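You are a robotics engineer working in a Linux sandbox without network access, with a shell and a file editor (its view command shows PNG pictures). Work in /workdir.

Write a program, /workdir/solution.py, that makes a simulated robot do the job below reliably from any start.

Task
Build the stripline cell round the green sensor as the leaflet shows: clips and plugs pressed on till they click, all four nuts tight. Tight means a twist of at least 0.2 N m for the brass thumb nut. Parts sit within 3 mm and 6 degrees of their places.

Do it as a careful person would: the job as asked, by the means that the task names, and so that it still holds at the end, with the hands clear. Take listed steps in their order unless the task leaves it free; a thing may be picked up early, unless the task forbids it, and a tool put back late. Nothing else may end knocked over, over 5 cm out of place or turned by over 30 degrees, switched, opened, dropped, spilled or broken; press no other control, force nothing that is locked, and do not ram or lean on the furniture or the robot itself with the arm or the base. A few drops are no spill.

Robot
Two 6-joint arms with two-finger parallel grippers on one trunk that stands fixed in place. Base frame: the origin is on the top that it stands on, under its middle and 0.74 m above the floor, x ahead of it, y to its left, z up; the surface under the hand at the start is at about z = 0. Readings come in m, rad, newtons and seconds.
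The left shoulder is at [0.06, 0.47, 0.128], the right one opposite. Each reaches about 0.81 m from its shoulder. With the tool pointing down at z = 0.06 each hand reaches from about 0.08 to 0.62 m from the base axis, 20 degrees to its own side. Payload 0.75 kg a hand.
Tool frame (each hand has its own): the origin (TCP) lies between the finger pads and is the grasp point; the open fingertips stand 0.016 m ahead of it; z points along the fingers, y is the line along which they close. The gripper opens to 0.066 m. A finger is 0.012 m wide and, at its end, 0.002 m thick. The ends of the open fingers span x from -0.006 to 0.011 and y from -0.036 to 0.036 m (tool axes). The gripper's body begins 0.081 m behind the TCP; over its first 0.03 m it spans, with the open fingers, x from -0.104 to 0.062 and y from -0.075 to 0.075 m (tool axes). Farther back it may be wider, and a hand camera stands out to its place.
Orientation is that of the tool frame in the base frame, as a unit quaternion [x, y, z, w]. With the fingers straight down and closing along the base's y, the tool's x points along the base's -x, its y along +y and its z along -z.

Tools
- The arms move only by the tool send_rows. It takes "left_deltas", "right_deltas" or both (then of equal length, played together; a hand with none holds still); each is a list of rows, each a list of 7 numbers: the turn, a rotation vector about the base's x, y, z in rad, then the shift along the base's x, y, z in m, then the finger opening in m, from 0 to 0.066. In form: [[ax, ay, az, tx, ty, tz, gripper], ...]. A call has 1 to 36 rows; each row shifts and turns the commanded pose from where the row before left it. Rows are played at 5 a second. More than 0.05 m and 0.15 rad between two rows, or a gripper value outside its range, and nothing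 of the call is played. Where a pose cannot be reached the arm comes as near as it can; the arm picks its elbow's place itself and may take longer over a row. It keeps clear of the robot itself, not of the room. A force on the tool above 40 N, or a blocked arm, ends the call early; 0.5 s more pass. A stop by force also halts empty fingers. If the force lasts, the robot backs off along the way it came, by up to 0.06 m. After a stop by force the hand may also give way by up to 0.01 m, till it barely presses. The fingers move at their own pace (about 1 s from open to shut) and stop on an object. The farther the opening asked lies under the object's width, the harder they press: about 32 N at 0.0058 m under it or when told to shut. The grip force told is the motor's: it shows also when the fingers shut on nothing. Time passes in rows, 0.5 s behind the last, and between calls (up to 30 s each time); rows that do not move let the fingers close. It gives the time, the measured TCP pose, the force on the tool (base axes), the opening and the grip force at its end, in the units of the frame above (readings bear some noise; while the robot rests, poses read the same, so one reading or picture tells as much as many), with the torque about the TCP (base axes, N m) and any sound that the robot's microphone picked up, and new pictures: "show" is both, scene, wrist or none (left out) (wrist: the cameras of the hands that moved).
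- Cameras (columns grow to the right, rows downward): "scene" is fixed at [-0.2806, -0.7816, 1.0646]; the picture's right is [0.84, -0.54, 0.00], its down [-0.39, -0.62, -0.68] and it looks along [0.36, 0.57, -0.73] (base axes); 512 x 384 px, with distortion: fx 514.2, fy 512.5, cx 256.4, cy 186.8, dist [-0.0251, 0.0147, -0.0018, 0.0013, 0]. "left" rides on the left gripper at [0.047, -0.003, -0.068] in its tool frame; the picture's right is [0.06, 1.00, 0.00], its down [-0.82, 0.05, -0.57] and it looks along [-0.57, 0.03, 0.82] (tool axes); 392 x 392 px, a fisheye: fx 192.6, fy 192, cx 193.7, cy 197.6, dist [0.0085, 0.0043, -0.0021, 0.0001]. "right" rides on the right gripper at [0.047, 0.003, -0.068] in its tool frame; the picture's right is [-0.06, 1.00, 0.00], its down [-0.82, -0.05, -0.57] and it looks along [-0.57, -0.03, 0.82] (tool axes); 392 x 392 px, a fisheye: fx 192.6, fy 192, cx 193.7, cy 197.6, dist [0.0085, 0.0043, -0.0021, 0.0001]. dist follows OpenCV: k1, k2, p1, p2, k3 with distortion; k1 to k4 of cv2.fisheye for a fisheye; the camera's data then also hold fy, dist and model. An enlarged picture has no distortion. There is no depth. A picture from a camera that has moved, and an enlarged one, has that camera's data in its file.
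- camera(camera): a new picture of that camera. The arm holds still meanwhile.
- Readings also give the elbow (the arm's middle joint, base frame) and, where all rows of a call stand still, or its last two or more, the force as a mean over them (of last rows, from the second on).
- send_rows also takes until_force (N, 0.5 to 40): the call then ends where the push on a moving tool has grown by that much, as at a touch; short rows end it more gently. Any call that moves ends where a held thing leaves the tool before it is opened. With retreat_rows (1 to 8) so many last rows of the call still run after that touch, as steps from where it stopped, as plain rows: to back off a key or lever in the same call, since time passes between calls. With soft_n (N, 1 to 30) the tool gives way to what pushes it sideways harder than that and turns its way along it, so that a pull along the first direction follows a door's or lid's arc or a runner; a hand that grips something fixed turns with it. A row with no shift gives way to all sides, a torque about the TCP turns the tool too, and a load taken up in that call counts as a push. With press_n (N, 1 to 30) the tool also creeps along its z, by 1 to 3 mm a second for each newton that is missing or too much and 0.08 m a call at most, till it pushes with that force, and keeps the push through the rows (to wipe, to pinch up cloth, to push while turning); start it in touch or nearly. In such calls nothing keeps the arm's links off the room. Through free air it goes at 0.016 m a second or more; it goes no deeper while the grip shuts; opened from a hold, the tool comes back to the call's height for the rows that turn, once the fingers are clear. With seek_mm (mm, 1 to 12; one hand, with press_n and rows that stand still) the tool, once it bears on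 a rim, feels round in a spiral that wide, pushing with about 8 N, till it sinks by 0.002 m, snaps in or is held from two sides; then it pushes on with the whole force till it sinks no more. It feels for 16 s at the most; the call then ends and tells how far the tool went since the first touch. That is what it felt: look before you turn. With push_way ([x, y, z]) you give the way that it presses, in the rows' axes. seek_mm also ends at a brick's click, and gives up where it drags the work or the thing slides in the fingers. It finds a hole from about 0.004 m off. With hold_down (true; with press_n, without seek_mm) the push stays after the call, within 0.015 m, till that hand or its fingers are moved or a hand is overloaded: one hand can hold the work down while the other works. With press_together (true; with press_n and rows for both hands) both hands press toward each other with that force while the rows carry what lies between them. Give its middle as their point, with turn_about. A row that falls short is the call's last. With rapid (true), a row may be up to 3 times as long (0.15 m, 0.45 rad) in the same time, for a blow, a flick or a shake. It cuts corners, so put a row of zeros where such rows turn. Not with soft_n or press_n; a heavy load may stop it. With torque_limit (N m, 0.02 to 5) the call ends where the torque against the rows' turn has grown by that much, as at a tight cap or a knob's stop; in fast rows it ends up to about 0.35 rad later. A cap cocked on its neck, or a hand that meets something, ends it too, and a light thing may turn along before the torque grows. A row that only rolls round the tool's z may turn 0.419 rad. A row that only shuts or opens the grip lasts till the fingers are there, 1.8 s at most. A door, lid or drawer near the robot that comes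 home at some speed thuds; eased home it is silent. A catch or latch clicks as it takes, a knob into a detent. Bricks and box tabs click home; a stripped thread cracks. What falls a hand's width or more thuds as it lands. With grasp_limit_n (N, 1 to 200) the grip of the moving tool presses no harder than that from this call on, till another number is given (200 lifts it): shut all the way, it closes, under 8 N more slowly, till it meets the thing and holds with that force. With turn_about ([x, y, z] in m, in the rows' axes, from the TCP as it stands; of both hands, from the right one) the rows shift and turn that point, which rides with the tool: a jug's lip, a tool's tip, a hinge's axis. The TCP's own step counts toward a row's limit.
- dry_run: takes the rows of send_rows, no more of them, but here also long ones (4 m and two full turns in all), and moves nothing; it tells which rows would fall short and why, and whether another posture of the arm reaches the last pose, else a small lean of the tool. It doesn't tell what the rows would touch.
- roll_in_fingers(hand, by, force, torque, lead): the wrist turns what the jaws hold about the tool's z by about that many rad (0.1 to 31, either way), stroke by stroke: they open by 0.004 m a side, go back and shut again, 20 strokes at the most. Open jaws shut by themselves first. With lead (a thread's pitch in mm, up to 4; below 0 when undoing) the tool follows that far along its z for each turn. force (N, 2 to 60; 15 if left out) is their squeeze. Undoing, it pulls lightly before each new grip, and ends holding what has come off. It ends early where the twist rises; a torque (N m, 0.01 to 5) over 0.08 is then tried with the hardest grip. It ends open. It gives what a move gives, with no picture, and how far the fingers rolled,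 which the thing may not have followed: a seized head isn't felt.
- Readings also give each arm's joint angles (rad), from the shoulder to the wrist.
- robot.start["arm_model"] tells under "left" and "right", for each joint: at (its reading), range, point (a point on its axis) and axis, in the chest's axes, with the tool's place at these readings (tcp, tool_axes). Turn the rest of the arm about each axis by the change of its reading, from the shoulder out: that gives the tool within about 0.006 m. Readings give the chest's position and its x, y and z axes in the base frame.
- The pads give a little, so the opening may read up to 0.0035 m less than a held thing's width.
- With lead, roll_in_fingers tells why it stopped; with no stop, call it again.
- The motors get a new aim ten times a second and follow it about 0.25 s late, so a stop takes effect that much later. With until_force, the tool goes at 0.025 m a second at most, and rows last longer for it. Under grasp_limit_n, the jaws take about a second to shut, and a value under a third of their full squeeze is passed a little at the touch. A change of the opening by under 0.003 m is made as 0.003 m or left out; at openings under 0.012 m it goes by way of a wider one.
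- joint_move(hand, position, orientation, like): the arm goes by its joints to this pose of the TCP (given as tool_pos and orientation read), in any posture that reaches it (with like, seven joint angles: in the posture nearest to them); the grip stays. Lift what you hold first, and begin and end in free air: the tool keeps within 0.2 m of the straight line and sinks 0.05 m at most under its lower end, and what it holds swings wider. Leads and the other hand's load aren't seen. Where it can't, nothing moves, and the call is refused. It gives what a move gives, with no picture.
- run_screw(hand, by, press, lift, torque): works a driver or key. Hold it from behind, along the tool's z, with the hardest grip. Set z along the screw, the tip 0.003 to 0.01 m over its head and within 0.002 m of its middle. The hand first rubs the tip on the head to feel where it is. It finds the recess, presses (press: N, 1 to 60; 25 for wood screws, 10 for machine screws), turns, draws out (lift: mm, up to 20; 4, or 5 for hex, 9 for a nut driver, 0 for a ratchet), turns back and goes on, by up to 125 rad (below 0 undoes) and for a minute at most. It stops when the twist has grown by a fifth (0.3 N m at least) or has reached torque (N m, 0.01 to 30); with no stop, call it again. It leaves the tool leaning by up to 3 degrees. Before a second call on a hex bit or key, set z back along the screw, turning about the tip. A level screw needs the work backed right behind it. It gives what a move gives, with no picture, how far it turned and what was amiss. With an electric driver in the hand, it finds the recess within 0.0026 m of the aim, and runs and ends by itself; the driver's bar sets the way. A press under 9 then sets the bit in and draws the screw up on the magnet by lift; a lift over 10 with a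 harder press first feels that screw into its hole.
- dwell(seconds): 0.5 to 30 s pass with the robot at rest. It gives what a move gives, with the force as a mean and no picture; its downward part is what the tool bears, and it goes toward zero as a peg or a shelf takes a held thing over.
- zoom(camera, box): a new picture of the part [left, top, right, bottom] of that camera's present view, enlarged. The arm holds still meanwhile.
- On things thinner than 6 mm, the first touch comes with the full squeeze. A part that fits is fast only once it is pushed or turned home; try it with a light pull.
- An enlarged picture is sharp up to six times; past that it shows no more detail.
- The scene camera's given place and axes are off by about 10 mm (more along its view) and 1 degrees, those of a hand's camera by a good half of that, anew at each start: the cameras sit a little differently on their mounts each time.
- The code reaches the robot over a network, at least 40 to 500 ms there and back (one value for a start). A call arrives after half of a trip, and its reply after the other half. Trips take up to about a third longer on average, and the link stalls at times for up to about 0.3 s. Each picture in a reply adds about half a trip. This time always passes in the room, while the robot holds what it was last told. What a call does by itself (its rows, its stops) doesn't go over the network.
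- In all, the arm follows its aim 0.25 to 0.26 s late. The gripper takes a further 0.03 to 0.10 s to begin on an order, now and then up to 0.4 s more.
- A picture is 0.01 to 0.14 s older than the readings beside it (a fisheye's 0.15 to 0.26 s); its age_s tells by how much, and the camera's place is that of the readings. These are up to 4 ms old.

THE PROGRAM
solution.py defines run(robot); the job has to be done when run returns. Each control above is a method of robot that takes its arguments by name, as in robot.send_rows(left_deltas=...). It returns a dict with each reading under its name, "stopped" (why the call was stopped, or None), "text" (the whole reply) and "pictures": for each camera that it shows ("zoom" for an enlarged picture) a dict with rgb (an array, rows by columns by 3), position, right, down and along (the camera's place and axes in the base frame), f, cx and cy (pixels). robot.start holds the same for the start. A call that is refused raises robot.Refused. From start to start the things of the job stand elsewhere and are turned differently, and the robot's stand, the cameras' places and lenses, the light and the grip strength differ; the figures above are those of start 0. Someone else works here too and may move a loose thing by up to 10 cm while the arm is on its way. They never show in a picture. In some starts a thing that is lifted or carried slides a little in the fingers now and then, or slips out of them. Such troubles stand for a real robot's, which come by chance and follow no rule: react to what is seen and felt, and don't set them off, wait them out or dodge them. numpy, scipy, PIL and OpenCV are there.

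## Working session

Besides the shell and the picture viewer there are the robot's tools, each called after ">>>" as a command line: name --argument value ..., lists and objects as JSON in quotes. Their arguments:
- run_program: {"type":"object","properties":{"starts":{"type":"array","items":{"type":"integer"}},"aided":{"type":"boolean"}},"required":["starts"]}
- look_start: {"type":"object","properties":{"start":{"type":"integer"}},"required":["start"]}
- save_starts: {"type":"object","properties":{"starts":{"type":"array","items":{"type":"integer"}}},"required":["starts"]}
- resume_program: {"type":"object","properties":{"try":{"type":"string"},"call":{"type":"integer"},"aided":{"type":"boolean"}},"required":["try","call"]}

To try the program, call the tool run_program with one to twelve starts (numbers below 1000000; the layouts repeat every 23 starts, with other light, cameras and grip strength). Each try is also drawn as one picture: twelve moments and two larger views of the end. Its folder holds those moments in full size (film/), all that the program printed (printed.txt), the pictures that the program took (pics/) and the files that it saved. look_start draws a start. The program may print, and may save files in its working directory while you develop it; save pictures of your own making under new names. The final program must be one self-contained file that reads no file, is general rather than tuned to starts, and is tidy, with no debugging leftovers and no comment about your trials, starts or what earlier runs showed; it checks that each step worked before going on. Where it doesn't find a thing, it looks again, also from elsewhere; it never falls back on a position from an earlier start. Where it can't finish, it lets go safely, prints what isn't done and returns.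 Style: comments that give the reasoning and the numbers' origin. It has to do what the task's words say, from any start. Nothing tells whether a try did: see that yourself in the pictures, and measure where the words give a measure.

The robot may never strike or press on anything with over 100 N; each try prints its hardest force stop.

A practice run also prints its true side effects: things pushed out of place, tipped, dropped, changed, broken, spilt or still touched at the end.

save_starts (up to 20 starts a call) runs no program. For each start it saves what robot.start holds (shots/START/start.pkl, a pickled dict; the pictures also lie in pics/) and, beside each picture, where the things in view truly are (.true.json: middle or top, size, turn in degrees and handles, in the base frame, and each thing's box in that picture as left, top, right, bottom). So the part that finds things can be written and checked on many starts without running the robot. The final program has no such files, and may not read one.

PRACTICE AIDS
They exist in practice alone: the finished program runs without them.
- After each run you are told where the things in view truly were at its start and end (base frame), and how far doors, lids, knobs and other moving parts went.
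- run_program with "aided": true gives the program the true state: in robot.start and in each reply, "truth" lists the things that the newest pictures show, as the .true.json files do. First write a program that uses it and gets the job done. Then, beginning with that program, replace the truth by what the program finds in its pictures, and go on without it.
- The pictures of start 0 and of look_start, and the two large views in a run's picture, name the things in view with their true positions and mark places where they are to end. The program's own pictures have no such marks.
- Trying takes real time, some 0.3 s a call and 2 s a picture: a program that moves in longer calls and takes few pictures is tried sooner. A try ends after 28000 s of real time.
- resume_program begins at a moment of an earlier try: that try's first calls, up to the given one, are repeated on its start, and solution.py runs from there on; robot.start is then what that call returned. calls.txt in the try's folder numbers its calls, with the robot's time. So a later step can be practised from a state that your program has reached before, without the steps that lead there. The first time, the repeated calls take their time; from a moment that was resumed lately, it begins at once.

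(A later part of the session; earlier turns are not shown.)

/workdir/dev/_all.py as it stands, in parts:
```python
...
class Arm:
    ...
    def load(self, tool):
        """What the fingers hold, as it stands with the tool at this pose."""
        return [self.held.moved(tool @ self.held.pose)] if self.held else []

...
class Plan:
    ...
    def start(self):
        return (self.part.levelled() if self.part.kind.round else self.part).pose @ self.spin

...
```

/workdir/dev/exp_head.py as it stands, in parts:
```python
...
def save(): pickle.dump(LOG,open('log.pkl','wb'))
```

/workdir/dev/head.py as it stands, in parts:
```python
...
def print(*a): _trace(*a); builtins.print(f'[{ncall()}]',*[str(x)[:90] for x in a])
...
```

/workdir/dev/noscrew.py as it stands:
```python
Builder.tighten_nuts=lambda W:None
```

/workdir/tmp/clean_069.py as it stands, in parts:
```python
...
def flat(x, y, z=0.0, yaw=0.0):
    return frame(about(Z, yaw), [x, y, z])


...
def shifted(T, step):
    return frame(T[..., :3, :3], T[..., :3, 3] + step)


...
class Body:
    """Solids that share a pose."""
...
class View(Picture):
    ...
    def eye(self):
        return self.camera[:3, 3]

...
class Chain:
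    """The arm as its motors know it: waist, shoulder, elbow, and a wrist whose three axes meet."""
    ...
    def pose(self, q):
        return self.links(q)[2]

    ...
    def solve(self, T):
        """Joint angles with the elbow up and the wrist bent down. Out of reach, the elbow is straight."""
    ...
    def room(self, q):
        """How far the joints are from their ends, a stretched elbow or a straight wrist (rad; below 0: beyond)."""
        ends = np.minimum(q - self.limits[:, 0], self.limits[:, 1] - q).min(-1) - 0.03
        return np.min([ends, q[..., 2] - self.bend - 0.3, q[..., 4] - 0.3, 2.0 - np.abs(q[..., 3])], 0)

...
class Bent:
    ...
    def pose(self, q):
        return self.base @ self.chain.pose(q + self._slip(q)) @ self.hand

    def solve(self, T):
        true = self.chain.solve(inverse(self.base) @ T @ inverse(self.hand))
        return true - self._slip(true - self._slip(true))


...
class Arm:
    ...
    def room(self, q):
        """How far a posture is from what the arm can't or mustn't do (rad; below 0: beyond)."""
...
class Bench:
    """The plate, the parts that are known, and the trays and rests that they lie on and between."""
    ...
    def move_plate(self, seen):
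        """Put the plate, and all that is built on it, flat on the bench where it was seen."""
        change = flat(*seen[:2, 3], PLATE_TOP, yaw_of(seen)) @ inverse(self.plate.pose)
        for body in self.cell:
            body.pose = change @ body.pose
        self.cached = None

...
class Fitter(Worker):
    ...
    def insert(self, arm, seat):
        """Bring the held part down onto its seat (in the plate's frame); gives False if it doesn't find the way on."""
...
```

```bash
cd /workdir && python - <<'E'
import pickle,glob
s=pickle.load(open(glob.glob('shots/115/start.pkl')[0],'rb'))
for side in('left','right'):
    print(s['arm_model'][side]['range'])
E
cat dev/spies.py | head -120; ls dev | tr '\n' ' '
```

```text
[[-3.05433, 3.05433], [-1.81514, 1.22173], [0.0, 0.0], [0.03491, 3.10669], [-3.05433, 3.05433], [-1.8326, 2.19911], [-3.05433, 3.05433]]
[[-3.05433, 3.05433], [-1.81514, 1.22173], [0.0, 0.0], [0.03491, 3.10669], [-3.05433, 3.05433], [-1.8326, 2.19911], [-3.05433, 3.05433]]
spy(Arm,'send',lambda r,a,*x,**k:tell(r) and 'torque grew' not in tell(r) and say('   ',tell(r)))
def post(r): return 'E' if r.rest is ON_END else 'L' if r.rest is LYING else 'I' if r.rest is INVERTED else 'U'
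spy(Worker,'examine',lambda r,W,a,p,v=None:say('  seen',p.kind.name,a.side[0],*((mmdeg(gap(r.pose,p.pose))[:5].round(1),r.trust,post(r),r.bottom/MM) if r else ['NONE'])))
_ch=Fitter.check_hold
def ch(W,a,v):
    h=a.held.pose
    try: _ch(W,a,v)
    finally: say('  held',mmdeg(gap(a.held.pose,h)).round(1)[[0,1,2,4]],[round(float(a.held.trust),2)]*3,'w',a.width/MM)
Fitter.check_hold=ch
FC=[0,0,0]; _fc=fit_camera
def fit_camera(*a):
    r=_fc(*a); FC.append(round(float(r[1]),2)); return r
_ta=Fitter.take_aim
def ta(W,a,*x):
    p=W.plate.pose; n=len(FC)
    try: _ta(W,a,*x)
    finally: say('  plate',mmdeg(gap(W.plate.pose,p))[[0,1,5]].round(1),np.array((FC[n:]+[0,0,0])[:3]),'trim',mmdeg(gap(a.pose,a.bent.pose(a.q))).round(1),FC[-1])
Fitter.take_aim=ta
GOAL=[None]
_ins=Fitter.insert
def ins(W,a,goal):
    GOAL[0]=W,goal
    try: return _ins(W,a,goal)
    finally: GOAL[0]=None
Fitter.insert=ins
def where(a): return mmdeg(gap(a.pose@a.held.pose,GOAL[0][0].plate.pose@GOAL[0][1])).round(1)[:3] if GOAL[0] is not None else ''
spy(Arm,'line',lambda r,a,T,step=0,touching=False:touching and GOAL[0] is not None and say('    at',where(a),a.force))
_bear=Arm.bear
def bear(a,f,*x):
    p=a.pose; _bear(a,f,*x)
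    if f>5: say('    bear',f,mmdeg(gap(a.pose,p)).round(1)[:3],where(a),a.force)
Arm.bear=bear
TW=[]
spy(Arm,'roll',lambda r,a,ang,**k:(ang>0 and TW.append(('' if ang<0.1 else '*' if ang<1 else f'[{(a.pose[2,3]-.1075)/MM:.0f}]')+f'{100*a.twist:.0f}'+('' if r else 'STOP'))))
_screw=Fitter.screw
def screw(W,n):
    TW.clear(); t=n.turned
    try: return _screw(W,n)
    finally: say('screw',n.at[:2],t,n.turned,' '.join(TW))
Fitter.screw=screw
spy(Worker,'follow_plate',lambda r,W,a,v:max(FC[-3:])<0.52 and say('  weak plate',FC[-3:]))
_take=Fitter.take
def take(W,p):
    say('take',p.part.kind.name,p.arm.side[0],'direct' if p.direct else f'to {p.goal[:2,3].round(2)}',p.cost,round(lean_of(p.pick)/DEG),round(lean_of(p.goal@p.grip)/DEG),p.part.middle.round(3).tolist()); _take(W,p)
Fitter.take=take
spy(Worker,'take_stock',lambda r,W:say('missing',[(k.name,W.bench.missing(k)) for k in STEPS if W.bench.missing(k)],'weak',[(p.kind.name,round(float(p.trust),2)) for p in W.bench.loose if p.trust<0.5]))
spy(Worker,'hunt',lambda r,W,k,s:say('hunt',k.name,[(p.middle.round(3).tolist(),post(p),round(float(p.trust),2)) for p in W.bench.lying(k)]))
_rec=Builder.recover
def rec(W): say('TROUBLE above'); _rec(W)
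Builder.recover=rec
_fit=Builder.fit
def fit(W,k):
    checkpoint(W,f'{k.name.split()[0]}{len(k.seats)-len(W.bench.open_seats(k))}'); return _fit(W,k)
Builder.fit=fit
_run=run
def run(robot):
    try: _run(Rec(robot))
    finally: save_log()
spy(Fitter,'sweep',lambda r,W,p:say('sweep',p.part.kind.name,p.arm.side[0],p.part.middle.round(3).tolist(),(p.goal-p.part.pose)[:2,3]/MM,p.cost,round(lean_of(p.pick)/DEG),p.arm.force))
_sa=Arm.settle_aim
def sa(a):
    p,aim=a.pose,a.aim; c=sys._getframe(1).f_code.co_name; _sa(a)
    if c=='command' or norm(gap(a.pose,p)[:3])>6*MM: say('resync',c,sys._getframe(3).f_code.co_name,a.side[0],mmdeg(gap(a.chain.pose(a.aim),a.chain.pose(aim))).round(0),'moved',mmdeg(gap(a.pose,p)).round(0))
Arm.settle_aim=sa
_all.py _res.py brief.py butter.py butter2.py butter3.py cam0.py col1.py col2.py ctl1.py ctl2.py dimfit.py dims.py e1.py e2.py e3.py e4.py ed.py exp_head.py fing1.py fing2.py head.py kin1.py kin2.py lib.py lint.py m1.py m2.py m3.py m4.py m5.py mk.py noscrew.py platefit.py probe.py res.py s1.py short.py short1.py shs.py shw.py spies.py t1.py t10.py t11.py t12.py t13.py t14.py t15.py t16.py t17.py t18.py t19.py t2.py t20.py t21.py t22.py t23.py t24.py t25.py t26.py t27.py t28.py t29.py t3.py t30.py t31.py t32.py t33.py t34.py t35.py t36.py t37.py t38.py t39.py t4.py t40.py t41.py t42.py t43.py t44.py t45.py t46.py t47.py t48.py t49.py t5.py t50.py t51.py t52.py t53.py t54.py t55.py t56.py t57.py t58.py t59.py t6.py t60.py t7.py t8.py t9.py t90.py t91.py t92.py t93.py t94.py t95.py t96.py t97.py t98.py t99.py x0.py x1.py x2.py x3.py x4.py xgrip.py 
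```

```bash
cd /workdir && sed -n 1425,1492p runs/069_start22/calls.txt | tr '\n' ';' ; ls runs/069_start22/pics | grep png | sort -n | tail -12 | tr '\n' ' '; python - <<'E'
import pickle,sys
sys.path.insert(0,'tmp')
import clean_069 as S, numpy as np
s=pickle.load(open('shots/115/start.pkl','rb'))
c=S.Chain(s['arm_model']['left'],S.CHEST)
print(c.bend,c.lengths)
for q in ([1.251,0.834,0.457,0.079,1.758,2.899],[1.251,0.869,0.389,0.084,1.806,2.899]):
    q=np.array(q); T=c.pose(q); print(T[:3,3],c.room(q),[round(float(c.room(c.solve(S.shifted(T,S.Z*h)))),2) for h in(0,.01,.02,.04,.06)])
E
```

```text
1425 2193.0 s send_rows;1426 2193.1 s camera;1427 2193.2 s zoom;1428 2194.9 s send_rows;1429 2196.1 s send_rows;1430 2197.5 s send_rows;1431 2198.8 s send_rows;1432 2199.8 s send_rows;1433 2201.0 s send_rows;1434 2206.8 s send_rows;1435 2210.8 s send_rows;1436 2210.9 s camera;1437 2211.0 s zoom;1438 2212.7 s send_rows;1439 2213.9 s send_rows;1440 2215.1 s send_rows;1441 2216.0 s send_rows;1442 2217.0 s send_rows;1443 2218.2 s send_rows;1444 2219.8 s send_rows;1445 2224.4 s send_rows;1446 2224.5 s camera;1447 2224.6 s zoom;1448 2225.6 s zoom;1449 2227.7 s send_rows;1450 2228.9 s send_rows;1451 2230.4 s send_rows;1452 2232.0 s send_rows;1453 2233.0 s send_rows;1454 2234.7 s send_rows;1455 2234.8 s camera;1456 2234.9 s zoom;1457 2235.9 s zoom;1458 2238.0 s send_rows;1459 2238.9 s send_rows;1460 2239.9 s send_rows;1461 2241.3 s send_rows;1462 2242.8 s send_rows;1463 2244.4 s send_rows;1464 2245.4 s send_rows;1465 2247.1 s send_rows;1466 2247.2 s camera;1467 2247.2 s zoom;1468 2248.2 s zoom;1469 2250.1 s send_rows;1470 2251.2 s send_rows;1471 2252.8 s send_rows;1472 2254.6 s send_rows;1473 2256.5 s send_rows;1474 2258.3 s send_rows;1475 2259.2 s send_rows;1476 2260.6 s send_rows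;1477 2264.2 s send_rows;1478 2265.2 s send_rows;1479 2266.2 s send_rows;1480 2267.3 s send_rows;1481 2268.4 s send_rows;1482 2269.3 s send_rows;1483 2270.4 s send_rows;1484 2271.5 s send_rows;1485 2272.5 s send_rows;1486 2273.6 s send_rows;1487 2274.7 s send_rows;1488 2275.6 s send_rows;1489 2276.7 s send_rows;1490 2277.8 s send_rows;1491 2278.8 s send_rows;1492 2279.9 s send_rows;1501_zoom.png 1510_left.png 1511_zoom.png 1512_zoom.png 1519_left.png 1520_zoom.png 1521_zoom.png 1530_left.png 1531_zoom.png 1532_zoom.png 1585_left.png 1586_zoom.png 0.19596477920312994 (np.float64(0.3058387156656266), np.float64(0.3000420470534088), np.float64(0.19975968061648475))
[ 0.22413187 -0.07489206  0.1700047 ] -0.03896477920312991 [-0.04, -0.18, -0.3, -0.3, -0.3]
[ 0.22318467 -0.07460667  0.17001172] -0.10696477920312991 [-0.11, -0.3, -0.3, -0.3, -0.3]
```

>>> resume_program --try "069_start22" --call 1492

```text
start 22: the program ran to its end; ended at 2280 s after 0 calls; force stops 3, the hardest at 45 N; side effects: cell pad is still touched; picture: runs/072_start22/film.png
truly, at the start (base frame, m): pillar middle [0.378, 0.256, 0.044], turned 180.0 degrees; pillar middle [0.378, 0.204, 0.044], turned 180.0 degrees; pillar middle [0.326, 0.256, 0.044], turned 180.0 degrees; pillar middle [0.326, 0.204, 0.044], turned 180.0 degrees; white insulator middle [0.166, 0.179, 0.017], turned -98.0 degrees; white insulator middle [0.133, 0.228, 0.017], turned 155.0 degrees; green sensor middle [0.502, -0.326, 0.009], turned 18.0 degrees; copper strip middle [0.445, 0.125, 0.013], turned -87.0 degrees; cell roof middle [0.486, 0.015, 0.027], turned -88.0 degrees; brass thumb nut middle [0.464, -0.256, 0.009], turned -176.0 degrees; brass thumb nut middle [0.465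, -0.164, 0.013], turned 49.0 degrees; brass thumb nut middle [0.405, -0.187, 0.009], turned 44.0 degrees; brass thumb nut middle [0.331, -0.362, 0.009], turned -125.0 degrees; contact clip middle [0.275, 0.167, 0.008], turned 176.0 degrees; contact clip middle [0.529, 0.223, 0.008], turned 160.0 degrees; blue attenuator middle [0.285, -0.422, 0.009], turned 84.0 degrees
truly, at the end (base frame, m): pillar middle [0.215, 0.028, 0.048], turned 158.0 degrees; pillar middle [0.326, 0.013, 0.048], turned 140.0 degrees; pillar middle [0.312, -0.09, 0.048], turned -120.0 degrees; pillar middle [0.202, -0.075, 0.048], turned 107.0 degrees; white insulator middle [0.276, 0.058, 0.029], turned -107.0 degrees; white insulator middle [0.251, -0.12, 0.029], turned 159.0 degrees; green sensor middle [0.264, -0.031, 0.021], turned 82.0 degrees; copper strip middle [0.264, -0.031, 0.047], turned -98.0 degrees; cell roof middle [0.263, -0.031, 0.097], turned 83.0 degrees; brass thumb nut middle [0.215, 0.028, 0.095], turned 178.0 degrees; brass thumb nut middle [0.312, -0.09, 0.095], turned 25.0 degrees; brass thumb nut middle [0.201, -0.076, 0.095], turned -178.0 degrees; brass thumb nut middle [0.326, 0.013, 0.095], turned -110.0 degrees; contact clip middle [0.252, -0.12, 0.056], turned 83.0 degrees; contact clip middle [0.275, 0.058, 0.056], turned 153.0 degrees; blue attenuator middle [0.323, 0.314, 0.153], turned 60.0 degrees
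t: 2279.9
left_tool_pos: [0.3188, 0.3243, 0.1546]
left_orientation: [-0.616, 0.653, -0.302, -0.323]
left_wrist_force: [-2.5, -0.3, -3.0]
left_wrist_torque: [0.03, -0.02, 0.04]
left_gripper_width: 0.0155
left_grip_force: 33.1
left_joint angles: [-0.045, -0.152, 0.0, 2.274, 0.951, 1.321, 1.065]
left_elbow: [0.0731, 0.471, 0.4339]
right_tool_pos: [0.3809, -0.4394, 0.236]
right_orientation: [-0.023, 1.0, -0.003, -0.001]
right_wrist_force: [0.0, 0.4, -0.6]
right_wrist_torque: [0.02, -0.02, -0.03]
right_gripper_width: 0.0265
right_grip_force: 0.1
right_joint angles: [0.099, -0.12, 0.0, 1.682, -0.007, 1.583, 0.052]
right_elbow: [0.0831, -0.4681, 0.4329]
left joints allow a turn about the tool's z of: [4.014, -1.92]
chest position: [-0.0, 0.0, 0.128]
chest axes: [[1.0, 0.0, 0.0], [0.0, 1.0, 0.0], [0.0, 0.0, 1.0]]
stops so far: 3, the hardest at 45 N
```

>>> resume_program --try "069_start22" --call 1477

```text
start 22: the program ran to its end; ended at 2264 s after 0 calls; force stops 3, the hardest at 45 N; side effects: cell pad is still touched; picture: runs/073_start22/film.png
truly, at the start (base frame, m): pillar middle [0.378, 0.256, 0.044], turned 180.0 degrees; pillar middle [0.378, 0.204, 0.044], turned 180.0 degrees; pillar middle [0.326, 0.256, 0.044], turned 180.0 degrees; pillar middle [0.326, 0.204, 0.044], turned 180.0 degrees; white insulator middle [0.166, 0.179, 0.017], turned -98.0 degrees; white insulator middle [0.133, 0.228, 0.017], turned 155.0 degrees; green sensor middle [0.502, -0.326, 0.009], turned 18.0 degrees; copper strip middle [0.445, 0.125, 0.013], turned -87.0 degrees; cell roof middle [0.486, 0.015, 0.027], turned -88.0 degrees; brass thumb nut middle [0.464, -0.256, 0.009], turned -176.0 degrees; brass thumb nut middle [0.465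, -0.164, 0.013], turned 49.0 degrees; brass thumb nut middle [0.405, -0.187, 0.009], turned 44.0 degrees; brass thumb nut middle [0.331, -0.362, 0.009], turned -125.0 degrees; contact clip middle [0.275, 0.167, 0.008], turned 176.0 degrees; contact clip middle [0.529, 0.223, 0.008], turned 160.0 degrees; blue attenuator middle [0.285, -0.422, 0.009], turned 84.0 degrees
truly, at the end (base frame, m): pillar middle [0.215, 0.028, 0.048], turned 158.0 degrees; pillar middle [0.326, 0.013, 0.048], turned 140.0 degrees; pillar middle [0.312, -0.09, 0.048], turned -120.0 degrees; pillar middle [0.202, -0.075, 0.048], turned 107.0 degrees; white insulator middle [0.276, 0.058, 0.029], turned -107.0 degrees; white insulator middle [0.251, -0.12, 0.029], turned 159.0 degrees; green sensor middle [0.264, -0.031, 0.021], turned 82.0 degrees; copper strip middle [0.264, -0.031, 0.047], turned -98.0 degrees; cell roof middle [0.263, -0.031, 0.097], turned 83.0 degrees; brass thumb nut middle [0.215, 0.028, 0.095], turned 178.0 degrees; brass thumb nut middle [0.312, -0.09, 0.095], turned 25.0 degrees; brass thumb nut middle [0.201, -0.076, 0.095], turned -178.0 degrees; brass thumb nut middle [0.326, 0.013, 0.095], turned -110.0 degrees; contact clip middle [0.252, -0.12, 0.056], turned 83.0 degrees; contact clip middle [0.275, 0.058, 0.056], turned 153.0 degrees; blue attenuator middle [0.324, 0.31, 0.157], turned 60.0 degrees
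t: 2264.2
left_tool_pos: [0.3205, 0.3209, 0.1586]
left_orientation: [-0.615, 0.659, -0.302, -0.31]
left_wrist_force: [4.8, -0.6, -1.6]
left_wrist_torque: [-0.11, -0.06, -0.05]
left_gripper_width: 0.0155
left_grip_force: 33.1
left_joint angles: [-0.024, -0.168, 0.0, 2.264, 0.941, 1.304, 1.086]
left_elbow: [0.0691, 0.47, 0.4339]
right_tool_pos: [0.3808, -0.4393, 0.2361]
right_orientation: [-0.023, 1.0, -0.003, -0.001]
right_wrist_force: [-0.3, 0.5, -0.7]
right_wrist_torque: [0.02, -0.02, -0.04]
right_gripper_width: 0.0265
right_grip_force: 0.1
right_joint angles: [0.099, -0.122, 0.0, 1.682, -0.007, 1.583, 0.052]
right_elbow: [0.0831, -0.4681, 0.4329]
left joints allow a turn about the tool's z of: [4.014, -1.92]
chest position: [-0.0, 0.0, 0.128]
chest axes: [[1.0, 0.0, 0.0], [0.0, 1.0, 0.0], [0.0, 0.0, 1.0]]
stops so far: 3, the hardest at 45 N
```

```bash
cd /workdir; sed -n 1515,1530p runs/069_start22/calls.txt | tr '\n' ';'; python - <<'E'
from PIL import Image
import json,numpy as np
n=['1510_left','1511_zoom','1519_left','1520_zoom','1530_left','1531_zoom','1585_left','1586_zoom']
M=Image.new('RGB',(4*340,2*340))
for i,f in enumerate(n):
    M.paste(Image.open(f'runs/069_start22/pics/{f}.png').resize((340,340)),((i%4)*340,(i//4)*340))
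    if 'left' in f:
        d=json.load(open(f'runs/069_start22/pics/{f}.json')); print(f,np.round(d['position'],3),np.round(d['along'],2))
M.save('tmp/m.png')
E
cat src/75_bench.py | sed -n 1,400p | grep -n "def free_places" -A32
```

```text
1515 2304.6 s send_rows;1516 2305.5 s send_rows;1517 2313.8 s send_rows;1518 2315.2 s send_rows;1519 2316.0 s joint_move;1520 2316.1 s camera;1521 2316.2 s zoom;1522 2318.1 s send_rows;1523 2319.2 s send_rows;1524 2320.6 s send_rows;1525 2322.0 s send_rows;1526 2323.1 s send_rows;1527 2324.3 s send_rows;1528 2330.8 s send_rows;1510_left [0.32  0.131 0.172] [-0.25 -0.03 -0.97]
1519_left [0.322 0.131 0.174] [-0.27 -0.04 -0.96]
1530_left [0.327 0.138 0.177] [-0.29 -0.04 -0.96]
1585_left [0.457 0.168 0.069] [-0.84 -0.46 -0.28]
148:    def free_places(self, kind, relief):
149-        """Spot by spot, from its seats outward, the ways in which a part could be set down on the bare bench."""
150-        stable = [LYING] if kind in PLUGS else [rest for rest in kind.rests if rest is not INVERTED]
151-        stops = [stop.set_on(np.zeros(3)) for stop in postures(kind, stable, 30)]
152-        footprints = apply(np.array([stop.pose for stop in stops]), kind.points)
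153-        spots = np.mgrid[0.1:0.55:0.02, -0.42:0.43:0.02, 0:1].reshape(3, -1).T
154-        seats = np.mean([(self.plate.pose @ seat)[:3, 3] for seat in self.open_seats(kind)], 0)
155-        used = []
156-        for spot in spots[np.argsort(norm(spots - seats, axis=1))]:
157-            if all(norm(spot - other) > 0.07 for other in used):
158-                # An open finger needs 24 mm beside a small part; a large one is held well inside its own outline.
159-                bare = relief.top(footprints + spot, 0.008 if kind.large else 0.024).max(1) < 2 * MM
160-                if bare.mean() > (0 if kind.large else 0.9):
161-                    used.append(spot)
162-                    yield [stop.set_on(spot) for stop, fits in zip(stops, bare) if fits]
163-
164-    def mask(self, view, but=()):
165-        known = self.bodies(but)
166-        if view.masked[0] != known:
167-            view.masked = known, view.covered(known, 1)
168-        return view.masked[1]
169-
170-    def leads(self, views, kind, rests, supports, slack):
171-        """Guesses at a part of this kind, from the views at most `slack` times as far from it as the nearest."""
172-        def distance(view, spots):
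173-            uv = view.project(spots)
174-            seen = view.shows(uv, 20) & ~view.at(self.mask(view, supports), uv)
175-            return np.where(seen, norm(spots - view.eye, axis=-1), 1)
176-        found = []
177-        for view in views:
178-            spots = view.on_level(view.grid[::8, ::8] + 3.5, 0.02)
179-            nearest = np.min([distance(other, spots) for other in views], 0)
180-            near = view.near(spots) & (norm(spots - view.eye, axis=-1) < slack * nearest)
```

View /workdir/tmp/m.png

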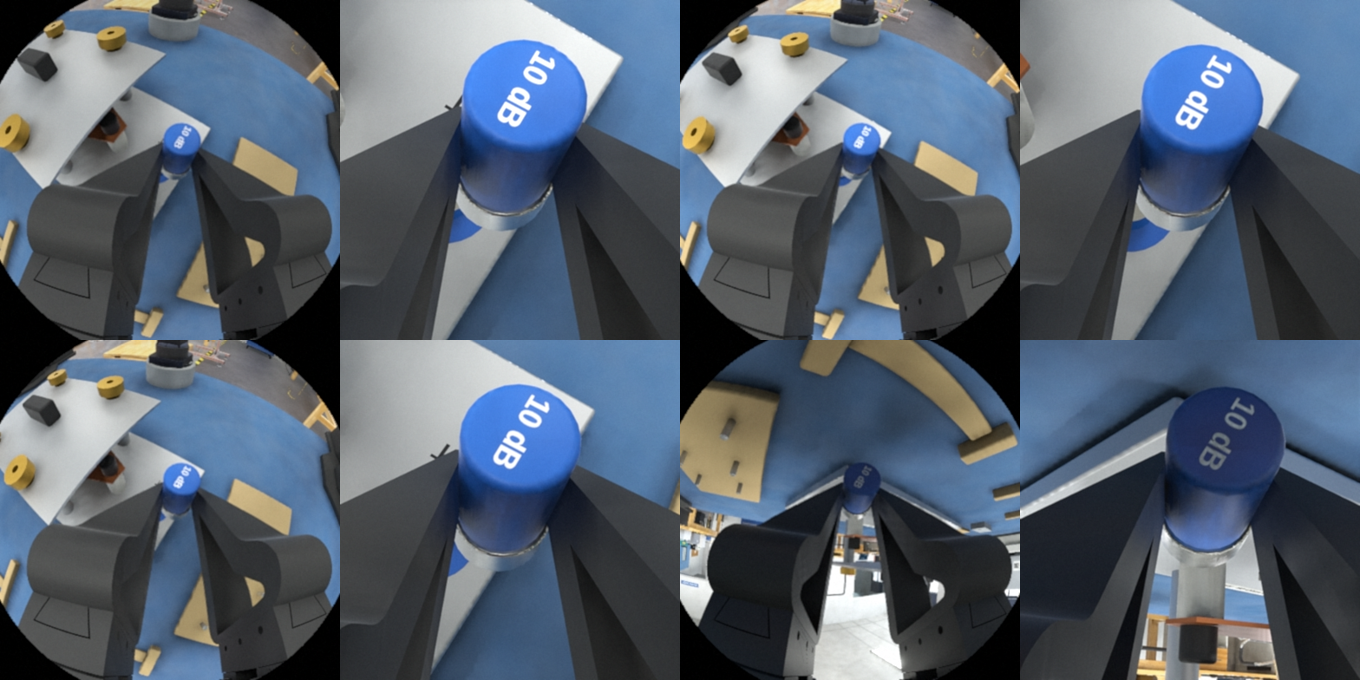

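```bash
cd /workdir && cat src/10_geom.py | sed -n 20,120p; sed -n 1,147p src/75_bench.py
```

```text
from scipy import ndimage
from scipy.spatial import ConvexHull
from scipy.spatial.transform import Rotation


# ---------------------------------------------------------------------------------------------
# Poses are 4 x 4 matrices, alone or stacked. Lengths are in metres and angles in radians.

X, Y, Z = np.eye(3)
MM, DEG = 0.001, np.pi / 180
AROUND = np.vstack([np.eye(3), -np.eye(3)])
norm = np.linalg.norm


def unit(v):
    v = np.asarray(v, float)
    return v / np.maximum(norm(v, axis=-1, keepdims=True), 1e-12)


def turn(vector):
    return Rotation.from_rotvec(np.array(vector, float).reshape(-1, 3)).as_matrix().reshape(np.shape(vector) + (3,))


def about(axis, angle):
    return turn(np.multiply.outer(angle, axis))


def frame(R=np.eye(3), p=np.zeros(3)):
    T = np.zeros(np.broadcast_shapes(np.shape(R)[:-2], np.shape(p)[:-1]) + (4, 4))
    T[..., :3, :3], T[..., :3, 3], T[..., 3, 3] = R, p, 1
    return T


def flat(x, y, z=0.0, yaw=0.0):
    return frame(about(Z, yaw), [x, y, z])


def inverse(T):
    back = np.swapaxes(T[..., :3, :3], -1, -2)
    return frame(back, -(back @ T[..., :3, 3:])[..., 0])


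def apply(T, points):
    shift = T[..., None, :3, 3] if T.ndim > 2 else T[:3, 3]
    return np.asarray(points, float) @ np.swapaxes(T[..., :3, :3], -1, -2) + shift


def shifted(T, step):
    return frame(T[..., :3, :3], T[..., :3, 3] + step)


def nudged(T, step):
    """T moved by (shift, rotation vector about its own origin), both in the outer frame's axes."""
    return frame(turn(step[..., 3:]) @ T[..., :3, :3], T[..., :3, 3] + step[..., :3])


def gap(A, B):
    """The step for which nudged(B, step) is A."""
    R = A[..., :3, :3] @ np.swapaxes(B[..., :3, :3], -1, -2)
    return np.concatenate([A[..., :3, 3] - B[..., :3, 3], Rotation.from_matrix(R).as_rotvec()], -1)


def yaw_of(T):
    return np.arctan2(T[1, 0], T[0, 0])


def angle_between(a, b):
    return np.arctan2(norm(np.cross(a, b), axis=-1), np.sum(np.multiply(a, b), -1))


def swing(a, b):
    """The shortest rotation that takes direction a to direction b."""
    axis = np.cross(unit(a), unit(b))
    if norm(axis) < 1e-9:
        axis = np.cross(a, [0.6, 0.8, 0.01])
    return about(unit(axis), angle_between(a, b))


def certainty(*sigmas):
    """Information matrix of independent errors."""
    return np.diag(1 / np.hstack(sigmas) ** 2)


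def derivative(function, x, h=1e-6):
    """The function's value at x and its Jacobian there."""
    value = function(x)
    return value, np.stack([(function(x + h * e) - value) / h for e in np.eye(len(x))], -1)


# ---------------------------------------------------------------------------------------------
# What stands where

def height_at(points, bodies):
    """How high the bodies reach at each point's place on the bench (-inf: there is none)."""
    eye = 1000 * Z                                       # so far up that its rays are as good as parallel
    rays = unit(points - eye)
    return eye[2] + cast(bodies, eye, rays)[0] * rays[..., 2]


class Relief:
    """The height of everything over the bench, on a grid. Whatever clears it can also come straight down there."""
    CELL, CORNER, SHAPE = 2 * MM, np.array([-0.25, -0.65]), (560, 650)

    def __init__(self, heights, bodies):
        self.heights, self.widened = heights.astype(np.float32), {}
        for body in bodies:
            (i0, j0), (i1, j1) = (self.cells(bound(body.corners, 0)) for bound in (np.min, np.max))
            points = self.points(np.mgrid[i0:i1 + 1, j0:j1 + 1].transpose(1, 2, 0))
            patch = self.heights[i0:i1 + 1, j0:j1 + 1]
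            np.maximum(patch, height_at(points, [body]), out=patch)

    @classmethod
    def of(cls, bodies):
        return cls(np.zeros(cls.SHAPE), bodies)

    @classmethod
    def cells(cls, points):
        return np.clip(np.rint((points[..., :2] - cls.CORNER) / cls.CELL), 0, np.subtract(cls.SHAPE, 1)).astype(int)

    @classmethod
    def points(cls, cells):
        return np.concatenate([cls.CORNER + cls.CELL * cells, np.zeros_like(cells[..., :1])], -1)

    def top(self, points, margin=0.0):
        """The greatest height within `margin` of each point."""
        n = int(round(margin / self.CELL))
        if n not in self.widened:
            self.widened[n] = cv2.dilate(self.heights, cv2.getStructuringElement(cv2.MORPH_ELLIPSE, (2 * n + 1,) * 2))
        i, j = np.moveaxis(self.cells(points), -1, 0)
        return self.widened[n][i, j]

    def clears(self, points, aside, above):
        return (points[..., 2] > self.top(points, aside) + above).all(-1)


class Bench:
    """The plate, the parts that are known, and the trays and rests that they lie on and between."""
    # Trays and rests are of wood and 12 mm high at most; nothing else that is no part is as high as 28 mm.
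    WOOD_HEIGHT, OTHER_HEIGHT = 12 * MM, 28 * MM

    def __init__(self, plate):
        self.plate, self.easel, self.pegs = plate, [], []
        self.loose, self.built, self.phantoms = [], [], []      # phantoms: finds that a close look did not bear out
        self.floor = np.full(np.array(Relief.SHAPE) // 2, np.inf)
        self.cached = None

    def set_easel(self, foot):
        self.easel, self.cached = [Body(EASEL, foot), Body(WALL, foot)], None

    @property
    def cell(self):
        return [self.plate] + self.built

    def move_plate(self, seen):
        """Put the plate, and all that is built on it, flat on the bench where it was seen."""
        change = flat(*seen[:2, 3], PLATE_TOP, yaw_of(seen)) @ inverse(self.plate.pose)
        for body in self.cell:
            body.pose = change @ body.pose
        self.cached = None

    def bodies(self, but=()):
        every = [self.plate] + STAND + self.easel + self.pegs + self.built + self.loose
        return [body for body in every if body not in but]

    def supports(self):
        """The tops that a part could have fallen on."""
        return [self.plate] + [part for part in self.built + self.loose if part.kind.large]

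    def missing(self, kind):
        return len(kind.seats) - sum(part.kind is kind for part in self.loose + self.built)

    def lying(self, kind):
        return [part for part in self.loose if part.kind is kind]

    def on_seats(self, kind):
        return [part for part in self.built if part.kind is kind]

    def open_seats(self, kind):
        return [seat for seat in kind.seats
                if not any(norm(part.at - (self.plate.pose @ seat)[:3, 3]) < 0.02 for part in self.on_seats(kind))]

    def seated(self, kind, seat):
        """A part of this kind as it comes to rest on a seat (in the plate's frame), not yet pressed or screwed."""
        return Part(kind, shifted(self.plate.pose @ seat, Z * kind.proud))

    def borne_out(self, views, part, trust):
        """The part as these views show it, if they show it in that place with this much trust."""
        seen = views and settle(views, part, self.bodies([part]), 4 * MM)
        return seen if seen and seen.trust > trust and seen.sits_at(part.pose) else None

    def replace(self, old, new):
        self.loose = [part for part in self.loose if part is not old] + ([new] if new else [])

    def adopt(self, kind):
        """Count a part of this kind as built in if it was seen on an open seat; gives whether there is one."""
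        for part, seat in itertools.product(self.lying(kind), self.open_seats(kind)):
            if part.sits_at(self.seated(kind, seat).pose):
                self.replace(part, None)
                self.built.append(self.seated(kind, seat))
                return True
        return False

    def map_floor(self, views):
        """Where any view shows the bench top, nothing stands on it; where it shows wood, nothing high does."""
        points = Relief.points(2 * np.indices(self.floor.shape).transpose(1, 2, 0) + 0.5)
        # A part that has only now been found may have been mapped as some unknown thing before.
        self.floor[(Relief.of(self.loose).top(points, 6 * MM) > 0) & (self.floor > 0)] = np.inf
        for view in views:
            near = view.near(points)
            uv = view.project(points[near])
            odds = view.at(view.odds, uv)
            height = np.select([odds[:, TABLE] > 0.5, odds[:, WOOD] > 0.3], [0, self.WOOD_HEIGHT], self.OTHER_HEIGHT)
            hidden = view.at(ndimage.binary_dilation(self.mask(view)), uv) | ~view.shows(uv)
            self.floor[near] = np.minimum(self.floor[near], np.where(hidden, np.inf, height))
        self.cached = None

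    def relief(self, but=()):
        if self.cached is None:
            # Thin lines are only shadows and blur. What was never seen is taken to be like the nearest that was.
            unseen = np.isinf(self.floor)
            floor = np.where(unseen, 0, self.floor)
            low = np.minimum(floor, self.WOOD_HEIGHT)
            floor = np.maximum(ndimage.grey_opening(floor, 4), ndimage.grey_opening(low, 2))
            nearest = floor[tuple(ndimage.distance_transform_edt(unseen, return_distances=False, return_indices=True))]
            floor = np.where(unseen, np.minimum(nearest, self.WOOD_HEIGHT), floor)
            fixed = [self.plate] + STAND + BENCH_ENDS + self.easel
            self.cached = Relief(np.kron(floor, np.ones((2, 2))), fixed).heights
        relief = Relief(self.cached, [body for body in self.pegs + self.built + self.loose if body not in but])
        for part in but:                                 # what seems a little higher than its bottom is what it lies on
            (i0, j0), (i1, j1) = Relief.cells(part.middle + np.outer([-1, 1], [part.radius + 0.03] * 3))
            patch = relief.heights[i0:i1, j0:j1]
            patch[(patch > part.bottom) & (patch < part.bottom + 7 * MM)] = part.bottom
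        return relief
```

```bash
cd /workdir && python - <<'E'
import sys; sys.path.insert(0,'tmp')
import clean_069 as S, numpy as np
p=S.Body(S.PLATE,S.flat(.28,-.02,S.PLATE_TOP,.03)); b=S.Bench(p); r=np.random.default_rng(0)
for i in range(1,56):
    b.move_plate(S.flat(.28,-.02,0,.03+r.normal()*.002))
    if i%5==0 and i>30: print(i,'looks: scale error',np.abs(p.pose[:3,:3]@p.pose[:3,:3].T-np.eye(3)).max())
E
grep -n "inverse(" src/*.py | cut -c1-170; cat src/65_calib.py | sed -n 1,80p; grep -n "WRIST_END" src/*.py dev/spies.py dev/noscrew.py | cut -c1-140
```

```text
35 looks: scale error 3.844345719095088e-06
40 looks: scale error 0.0001230161369798477
45 looks: scale error 0.0039443505289487035
50 looks: scale error 0.13424183448151572
55 looks: scale error 55.406157835665404
src/10_geom.py:57:def inverse(T):
src/30_solids.py:146:        own = apply(inverse(self.pose), eye)
src/30_solids.py:162:            own_eye, own_rays = apply(inverse(body.pose), eye), rays[near] @ body.pose[:3, :3]
src/38_view.py:25:        return self.pixel(apply(inverse(self.camera), points))
src/40_fit.py:128:        body = body.moved(nudged(body.pose @ to_middle, step) @ inverse(to_middle))
src/50_kin.py:88:        true = self.chain.solve(inverse(self.base) @ T @ inverse(self.hand))
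src/60_arm.py:44:        self.told_mount = inverse(self.chain.pose(self.q)) @ told_pose(first)
src/60_arm.py:79:        return self.bent.solve(inverse(self.trim) @ T)
src/60_arm.py:216:        self.q = self.chain.refine(self.q, 0.01, told_pose(data) @ inverse(self.told_mount))
src/65_calib.py:24:        into = inverse(nudged(told, step))
src/65_calib.py:59:        view.tool = nudged(view.camera, step) @ inverse(view.mount)
src/65_calib.py:87:            tools.append(plate.pose @ inverse(seen) @ view.tool)
src/65_calib.py:109:        self.sightings[arm].append((q, inverse(self.plate.pose) @ camera, np.linalg.cholesky(np.linalg.inv(spread)).T))
src/75_bench.py:69:        change = flat(*seen[:2, 3], PLATE_TOP, yaw_of(seen)) @ inverse(self.plate.pose)
src/80_plan.py:125:                ways.append(Plan(costs[best], arm, part, spins[best], inverse(pose @ spins[best]) @ poses[best], None))
src/85_job.py:63:                views.append((view, inverse(self.plate.pose) @ found[0] @ inverse(view.mount)))
src/85_job.py:81:                return self.bench.move_plate(view.camera @ inverse(found[0]) @ self.plate.pose)
src/85_job.py:93:        self.bench.move_plate(view.camera @ inverse(camera) @ self.plate.pose)
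src/87_skills.py:47:            ways = [Plan(0, holder, part, frame(), inverse(part.pose), None)]
src/87_skills.py:89:                    plan.grip, plan.drag = inverse(plan.start) @ poses[costs.argmin()], drag
src/87_skills.py:158:        arm.held = part.moved(squared(inverse(arm.pose) @ plan.start))
src/87_skills.py:201:        arm.held = best.moved(inverse(view.tool) @ best.pose)
src/87_skills.py:219:        arm.trim = view.tool @ inverse(arm.bent.pose(view.q))
src/87_skills.py:224:        arm.trim = view.tool @ inverse(arm.bent.pose(view.q))
src/87_skills.py:227:        return inverse(self.plate.pose) @ pose
src/87_skills.py:234:            return shifted(self.plate.pose @ seat, np.r_[aside, height]) @ inverse(arm.held.pose)
src/87_skills.py:303:        self.travel(arm, shifted(goal, Z * 0.035) @ inverse(arm.held.pose))
src/87_skills.py:305:        pose = goal @ inverse(arm.held.pose)
src/87_skills.py:338:        own = inverse(part.pose) @ pose


# ---------------------------------------------------------------------------------------------
# Calibration: the camera against the fingers, and the arm against the base plate

# Edges of a finger that always stand against the bench (mm, tool axes, y from the pad): its tip, the back
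# of its pad and its outer front. Each has the number of samples and the side on which the finger lies.
FINGER_EDGES = [((4.9, 0, 16), (0.5, 0, 16), 5, 1), ((-3.2, 0.5, 10.7), (-25.5, 6.7, -50), 20, 1),
                ((8.8, 2.3, 14.5), (16.6, 19.8, -25), 16, -1)]


def fit_mount(picture, told, width):
    """The camera's true pose in the tool frame, from where the open fingers lie in its picture."""
    points, along, sides = [], [], []
    for s in (1, -1):
        for a, b, n, side in FINGER_EDGES:
            points += list((np.linspace(a, b, n) * MM + Y * width / 2) * [1, s, 1])
            along += [unit(np.subtract(b, a)) * [1, s, 1]] * n
            sides += [s * side] * n
    points, along, sides = np.array(points), np.array(along), np.array(sides)
    layers = np.dstack([picture.soft.mean(2), picture.odds[..., BLACK]])

    def outline(step):
        into = inverse(nudged(told, step))
        uv = picture.pixel(apply(into, points))
        tangent = unit(picture.pixel(apply(into, points + 1e-4 * along)) - uv)
        return uv, tangent[..., ::-1] * [-1, 1] * sides[:, None]

    def profiles(step, offsets):
        """Brightness across each edge, outward, and how likely black ends within 2 px: a finger has inner edges too."""
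        uv, normal = (rows[..., None, :] for rows in outline(step))
        here, inside, outside = (picture.sample(layers, uv + (offsets[:, None] + px) * normal) for px in (0, -2, 2))
        return here[..., 0], inside[..., 1] * (1 - outside[..., 1])

    # The mount is some 5 mm off each way, many pixels, so it is first sought on a grid up to four times that.
    grid = np.mgrid[-18:18.1:1.5, -13.5:13.6:1.5, -21:21.1:3, 0:1, 0:1, 0:1].reshape(6, -1).T * MM
    step = grid[profiles(grid, np.array([-1, 1]))[1].max(-1).sum(-1).argmax()]
    prior = certainty([5 * MM] * 3, [0.005] * 3)         # about what the hand cameras' data are said to be off by
    for reach in (8, 6, 4, 3, 2, 2):
        offsets = np.arange(-reach - 0.5, reach + 0.6, 0.5)
        levels, ends = profiles(step, offsets)
        rise = np.gradient(levels, axis=1)
        best = 1 + (rise * (ends > 0.25))[:, 1:-1].argmax(1)
        before, peak, after = (rise[np.arange(len(best)), best + k] for k in (-1, 0, 1))
        found = offsets[best] + 0.25 * np.clip((before - after) / np.minimum(before - 2 * peak + after, -1e-9), -2, 2)
        uv, normal = outline(step)
        _, J = derivative(lambda s: np.sum(outline(s)[0] * normal, 1), step)
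        weight = ((peak > 0.15) & picture.shows(uv, 5)) / (1 + (found / (0.2 * reach)) ** 2) / 0.5
        step = step + np.linalg.solve(prior + J.T @ (J * weight[:, None]), J.T @ (weight * found) - prior @ step)
    return nudged(told, step)


def fit_camera(view, targets, others, prior, reach):
    """Move the view to where the targets' edges, up to `reach` px off, fit; gives their information and trust."""
    guess = view.camera
    for spreads in narrowing(reach):
        trace = Trace(view, targets, others, 2 * spreads[0] + 1)
        step, info, trust = solve_edges([trace], [-trace.jacobian(view.eye)], prior, gap(view.camera, guess), spreads)
        view.tool = nudged(view.camera, step) @ inverse(view.mount)
    return info - prior, trust.sum() / (len(trust) + 10)


def rings(view, colour):
    """Pixels of what may be the ring round a jack: spots of its colour with grey plate on all sides."""
    seen = ~view.covered([])
    coloured = seen & (view.odds[..., MATERIALS.index(colour)] > 0.5)
    _, labels, stats, _ = cv2.connectedComponentsWithStats(np.uint8(coloured))
    spots = []
    for i in np.flatnonzero((stats[:, cv2.CC_STAT_AREA] > 20) & (stats[:, cv2.CC_STAT_AREA] < 3000)):
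        blob = np.uint8(labels == i)
        around = seen & (cv2.dilate(blob, np.ones((9, 9))) > cv2.dilate(blob, np.ones((5, 5))))
        if around.any() and view.odds[around, GREY].mean() > 0.5:
            spots.append(stats[i, :2] + (stats[i, 2:4] - 1) / 2)
    return spots


def sight_plate(view, cell, others):
    """The camera's pose as seen from the plate, with its information; None unless the cell, plate first, fits well."""
    tools, plate = [view.tool], cell[0]
    for pair in itertools.product(rings(view, "red"), rings(view, "blue")):
src/87_skills.py:3:WRIST_END = 2.9                                          # the last joint turns 3.05 rad each way
src/87_skills.py:391:        if arm.wrist + angle > WRIST_END + 0.05:
src/87_skills.py:393:            arm.roll(-WRIST_END - arm.wrist)
src/87_skills.py:405:        arm, idle = self.grip_nut(nut, -WRIST_END)
src/87_skills.py:411:            stroke = min(2 * WRIST_END, RUN_DOWN - 2.5 - nut.turned)
src/87_skills.py:429:        arm, _ = self.grip_nut(nut, WRIST_END)
src/87_skills.py:430:        self.turn_nut(arm, nut, -2 * WRIST_END)
```

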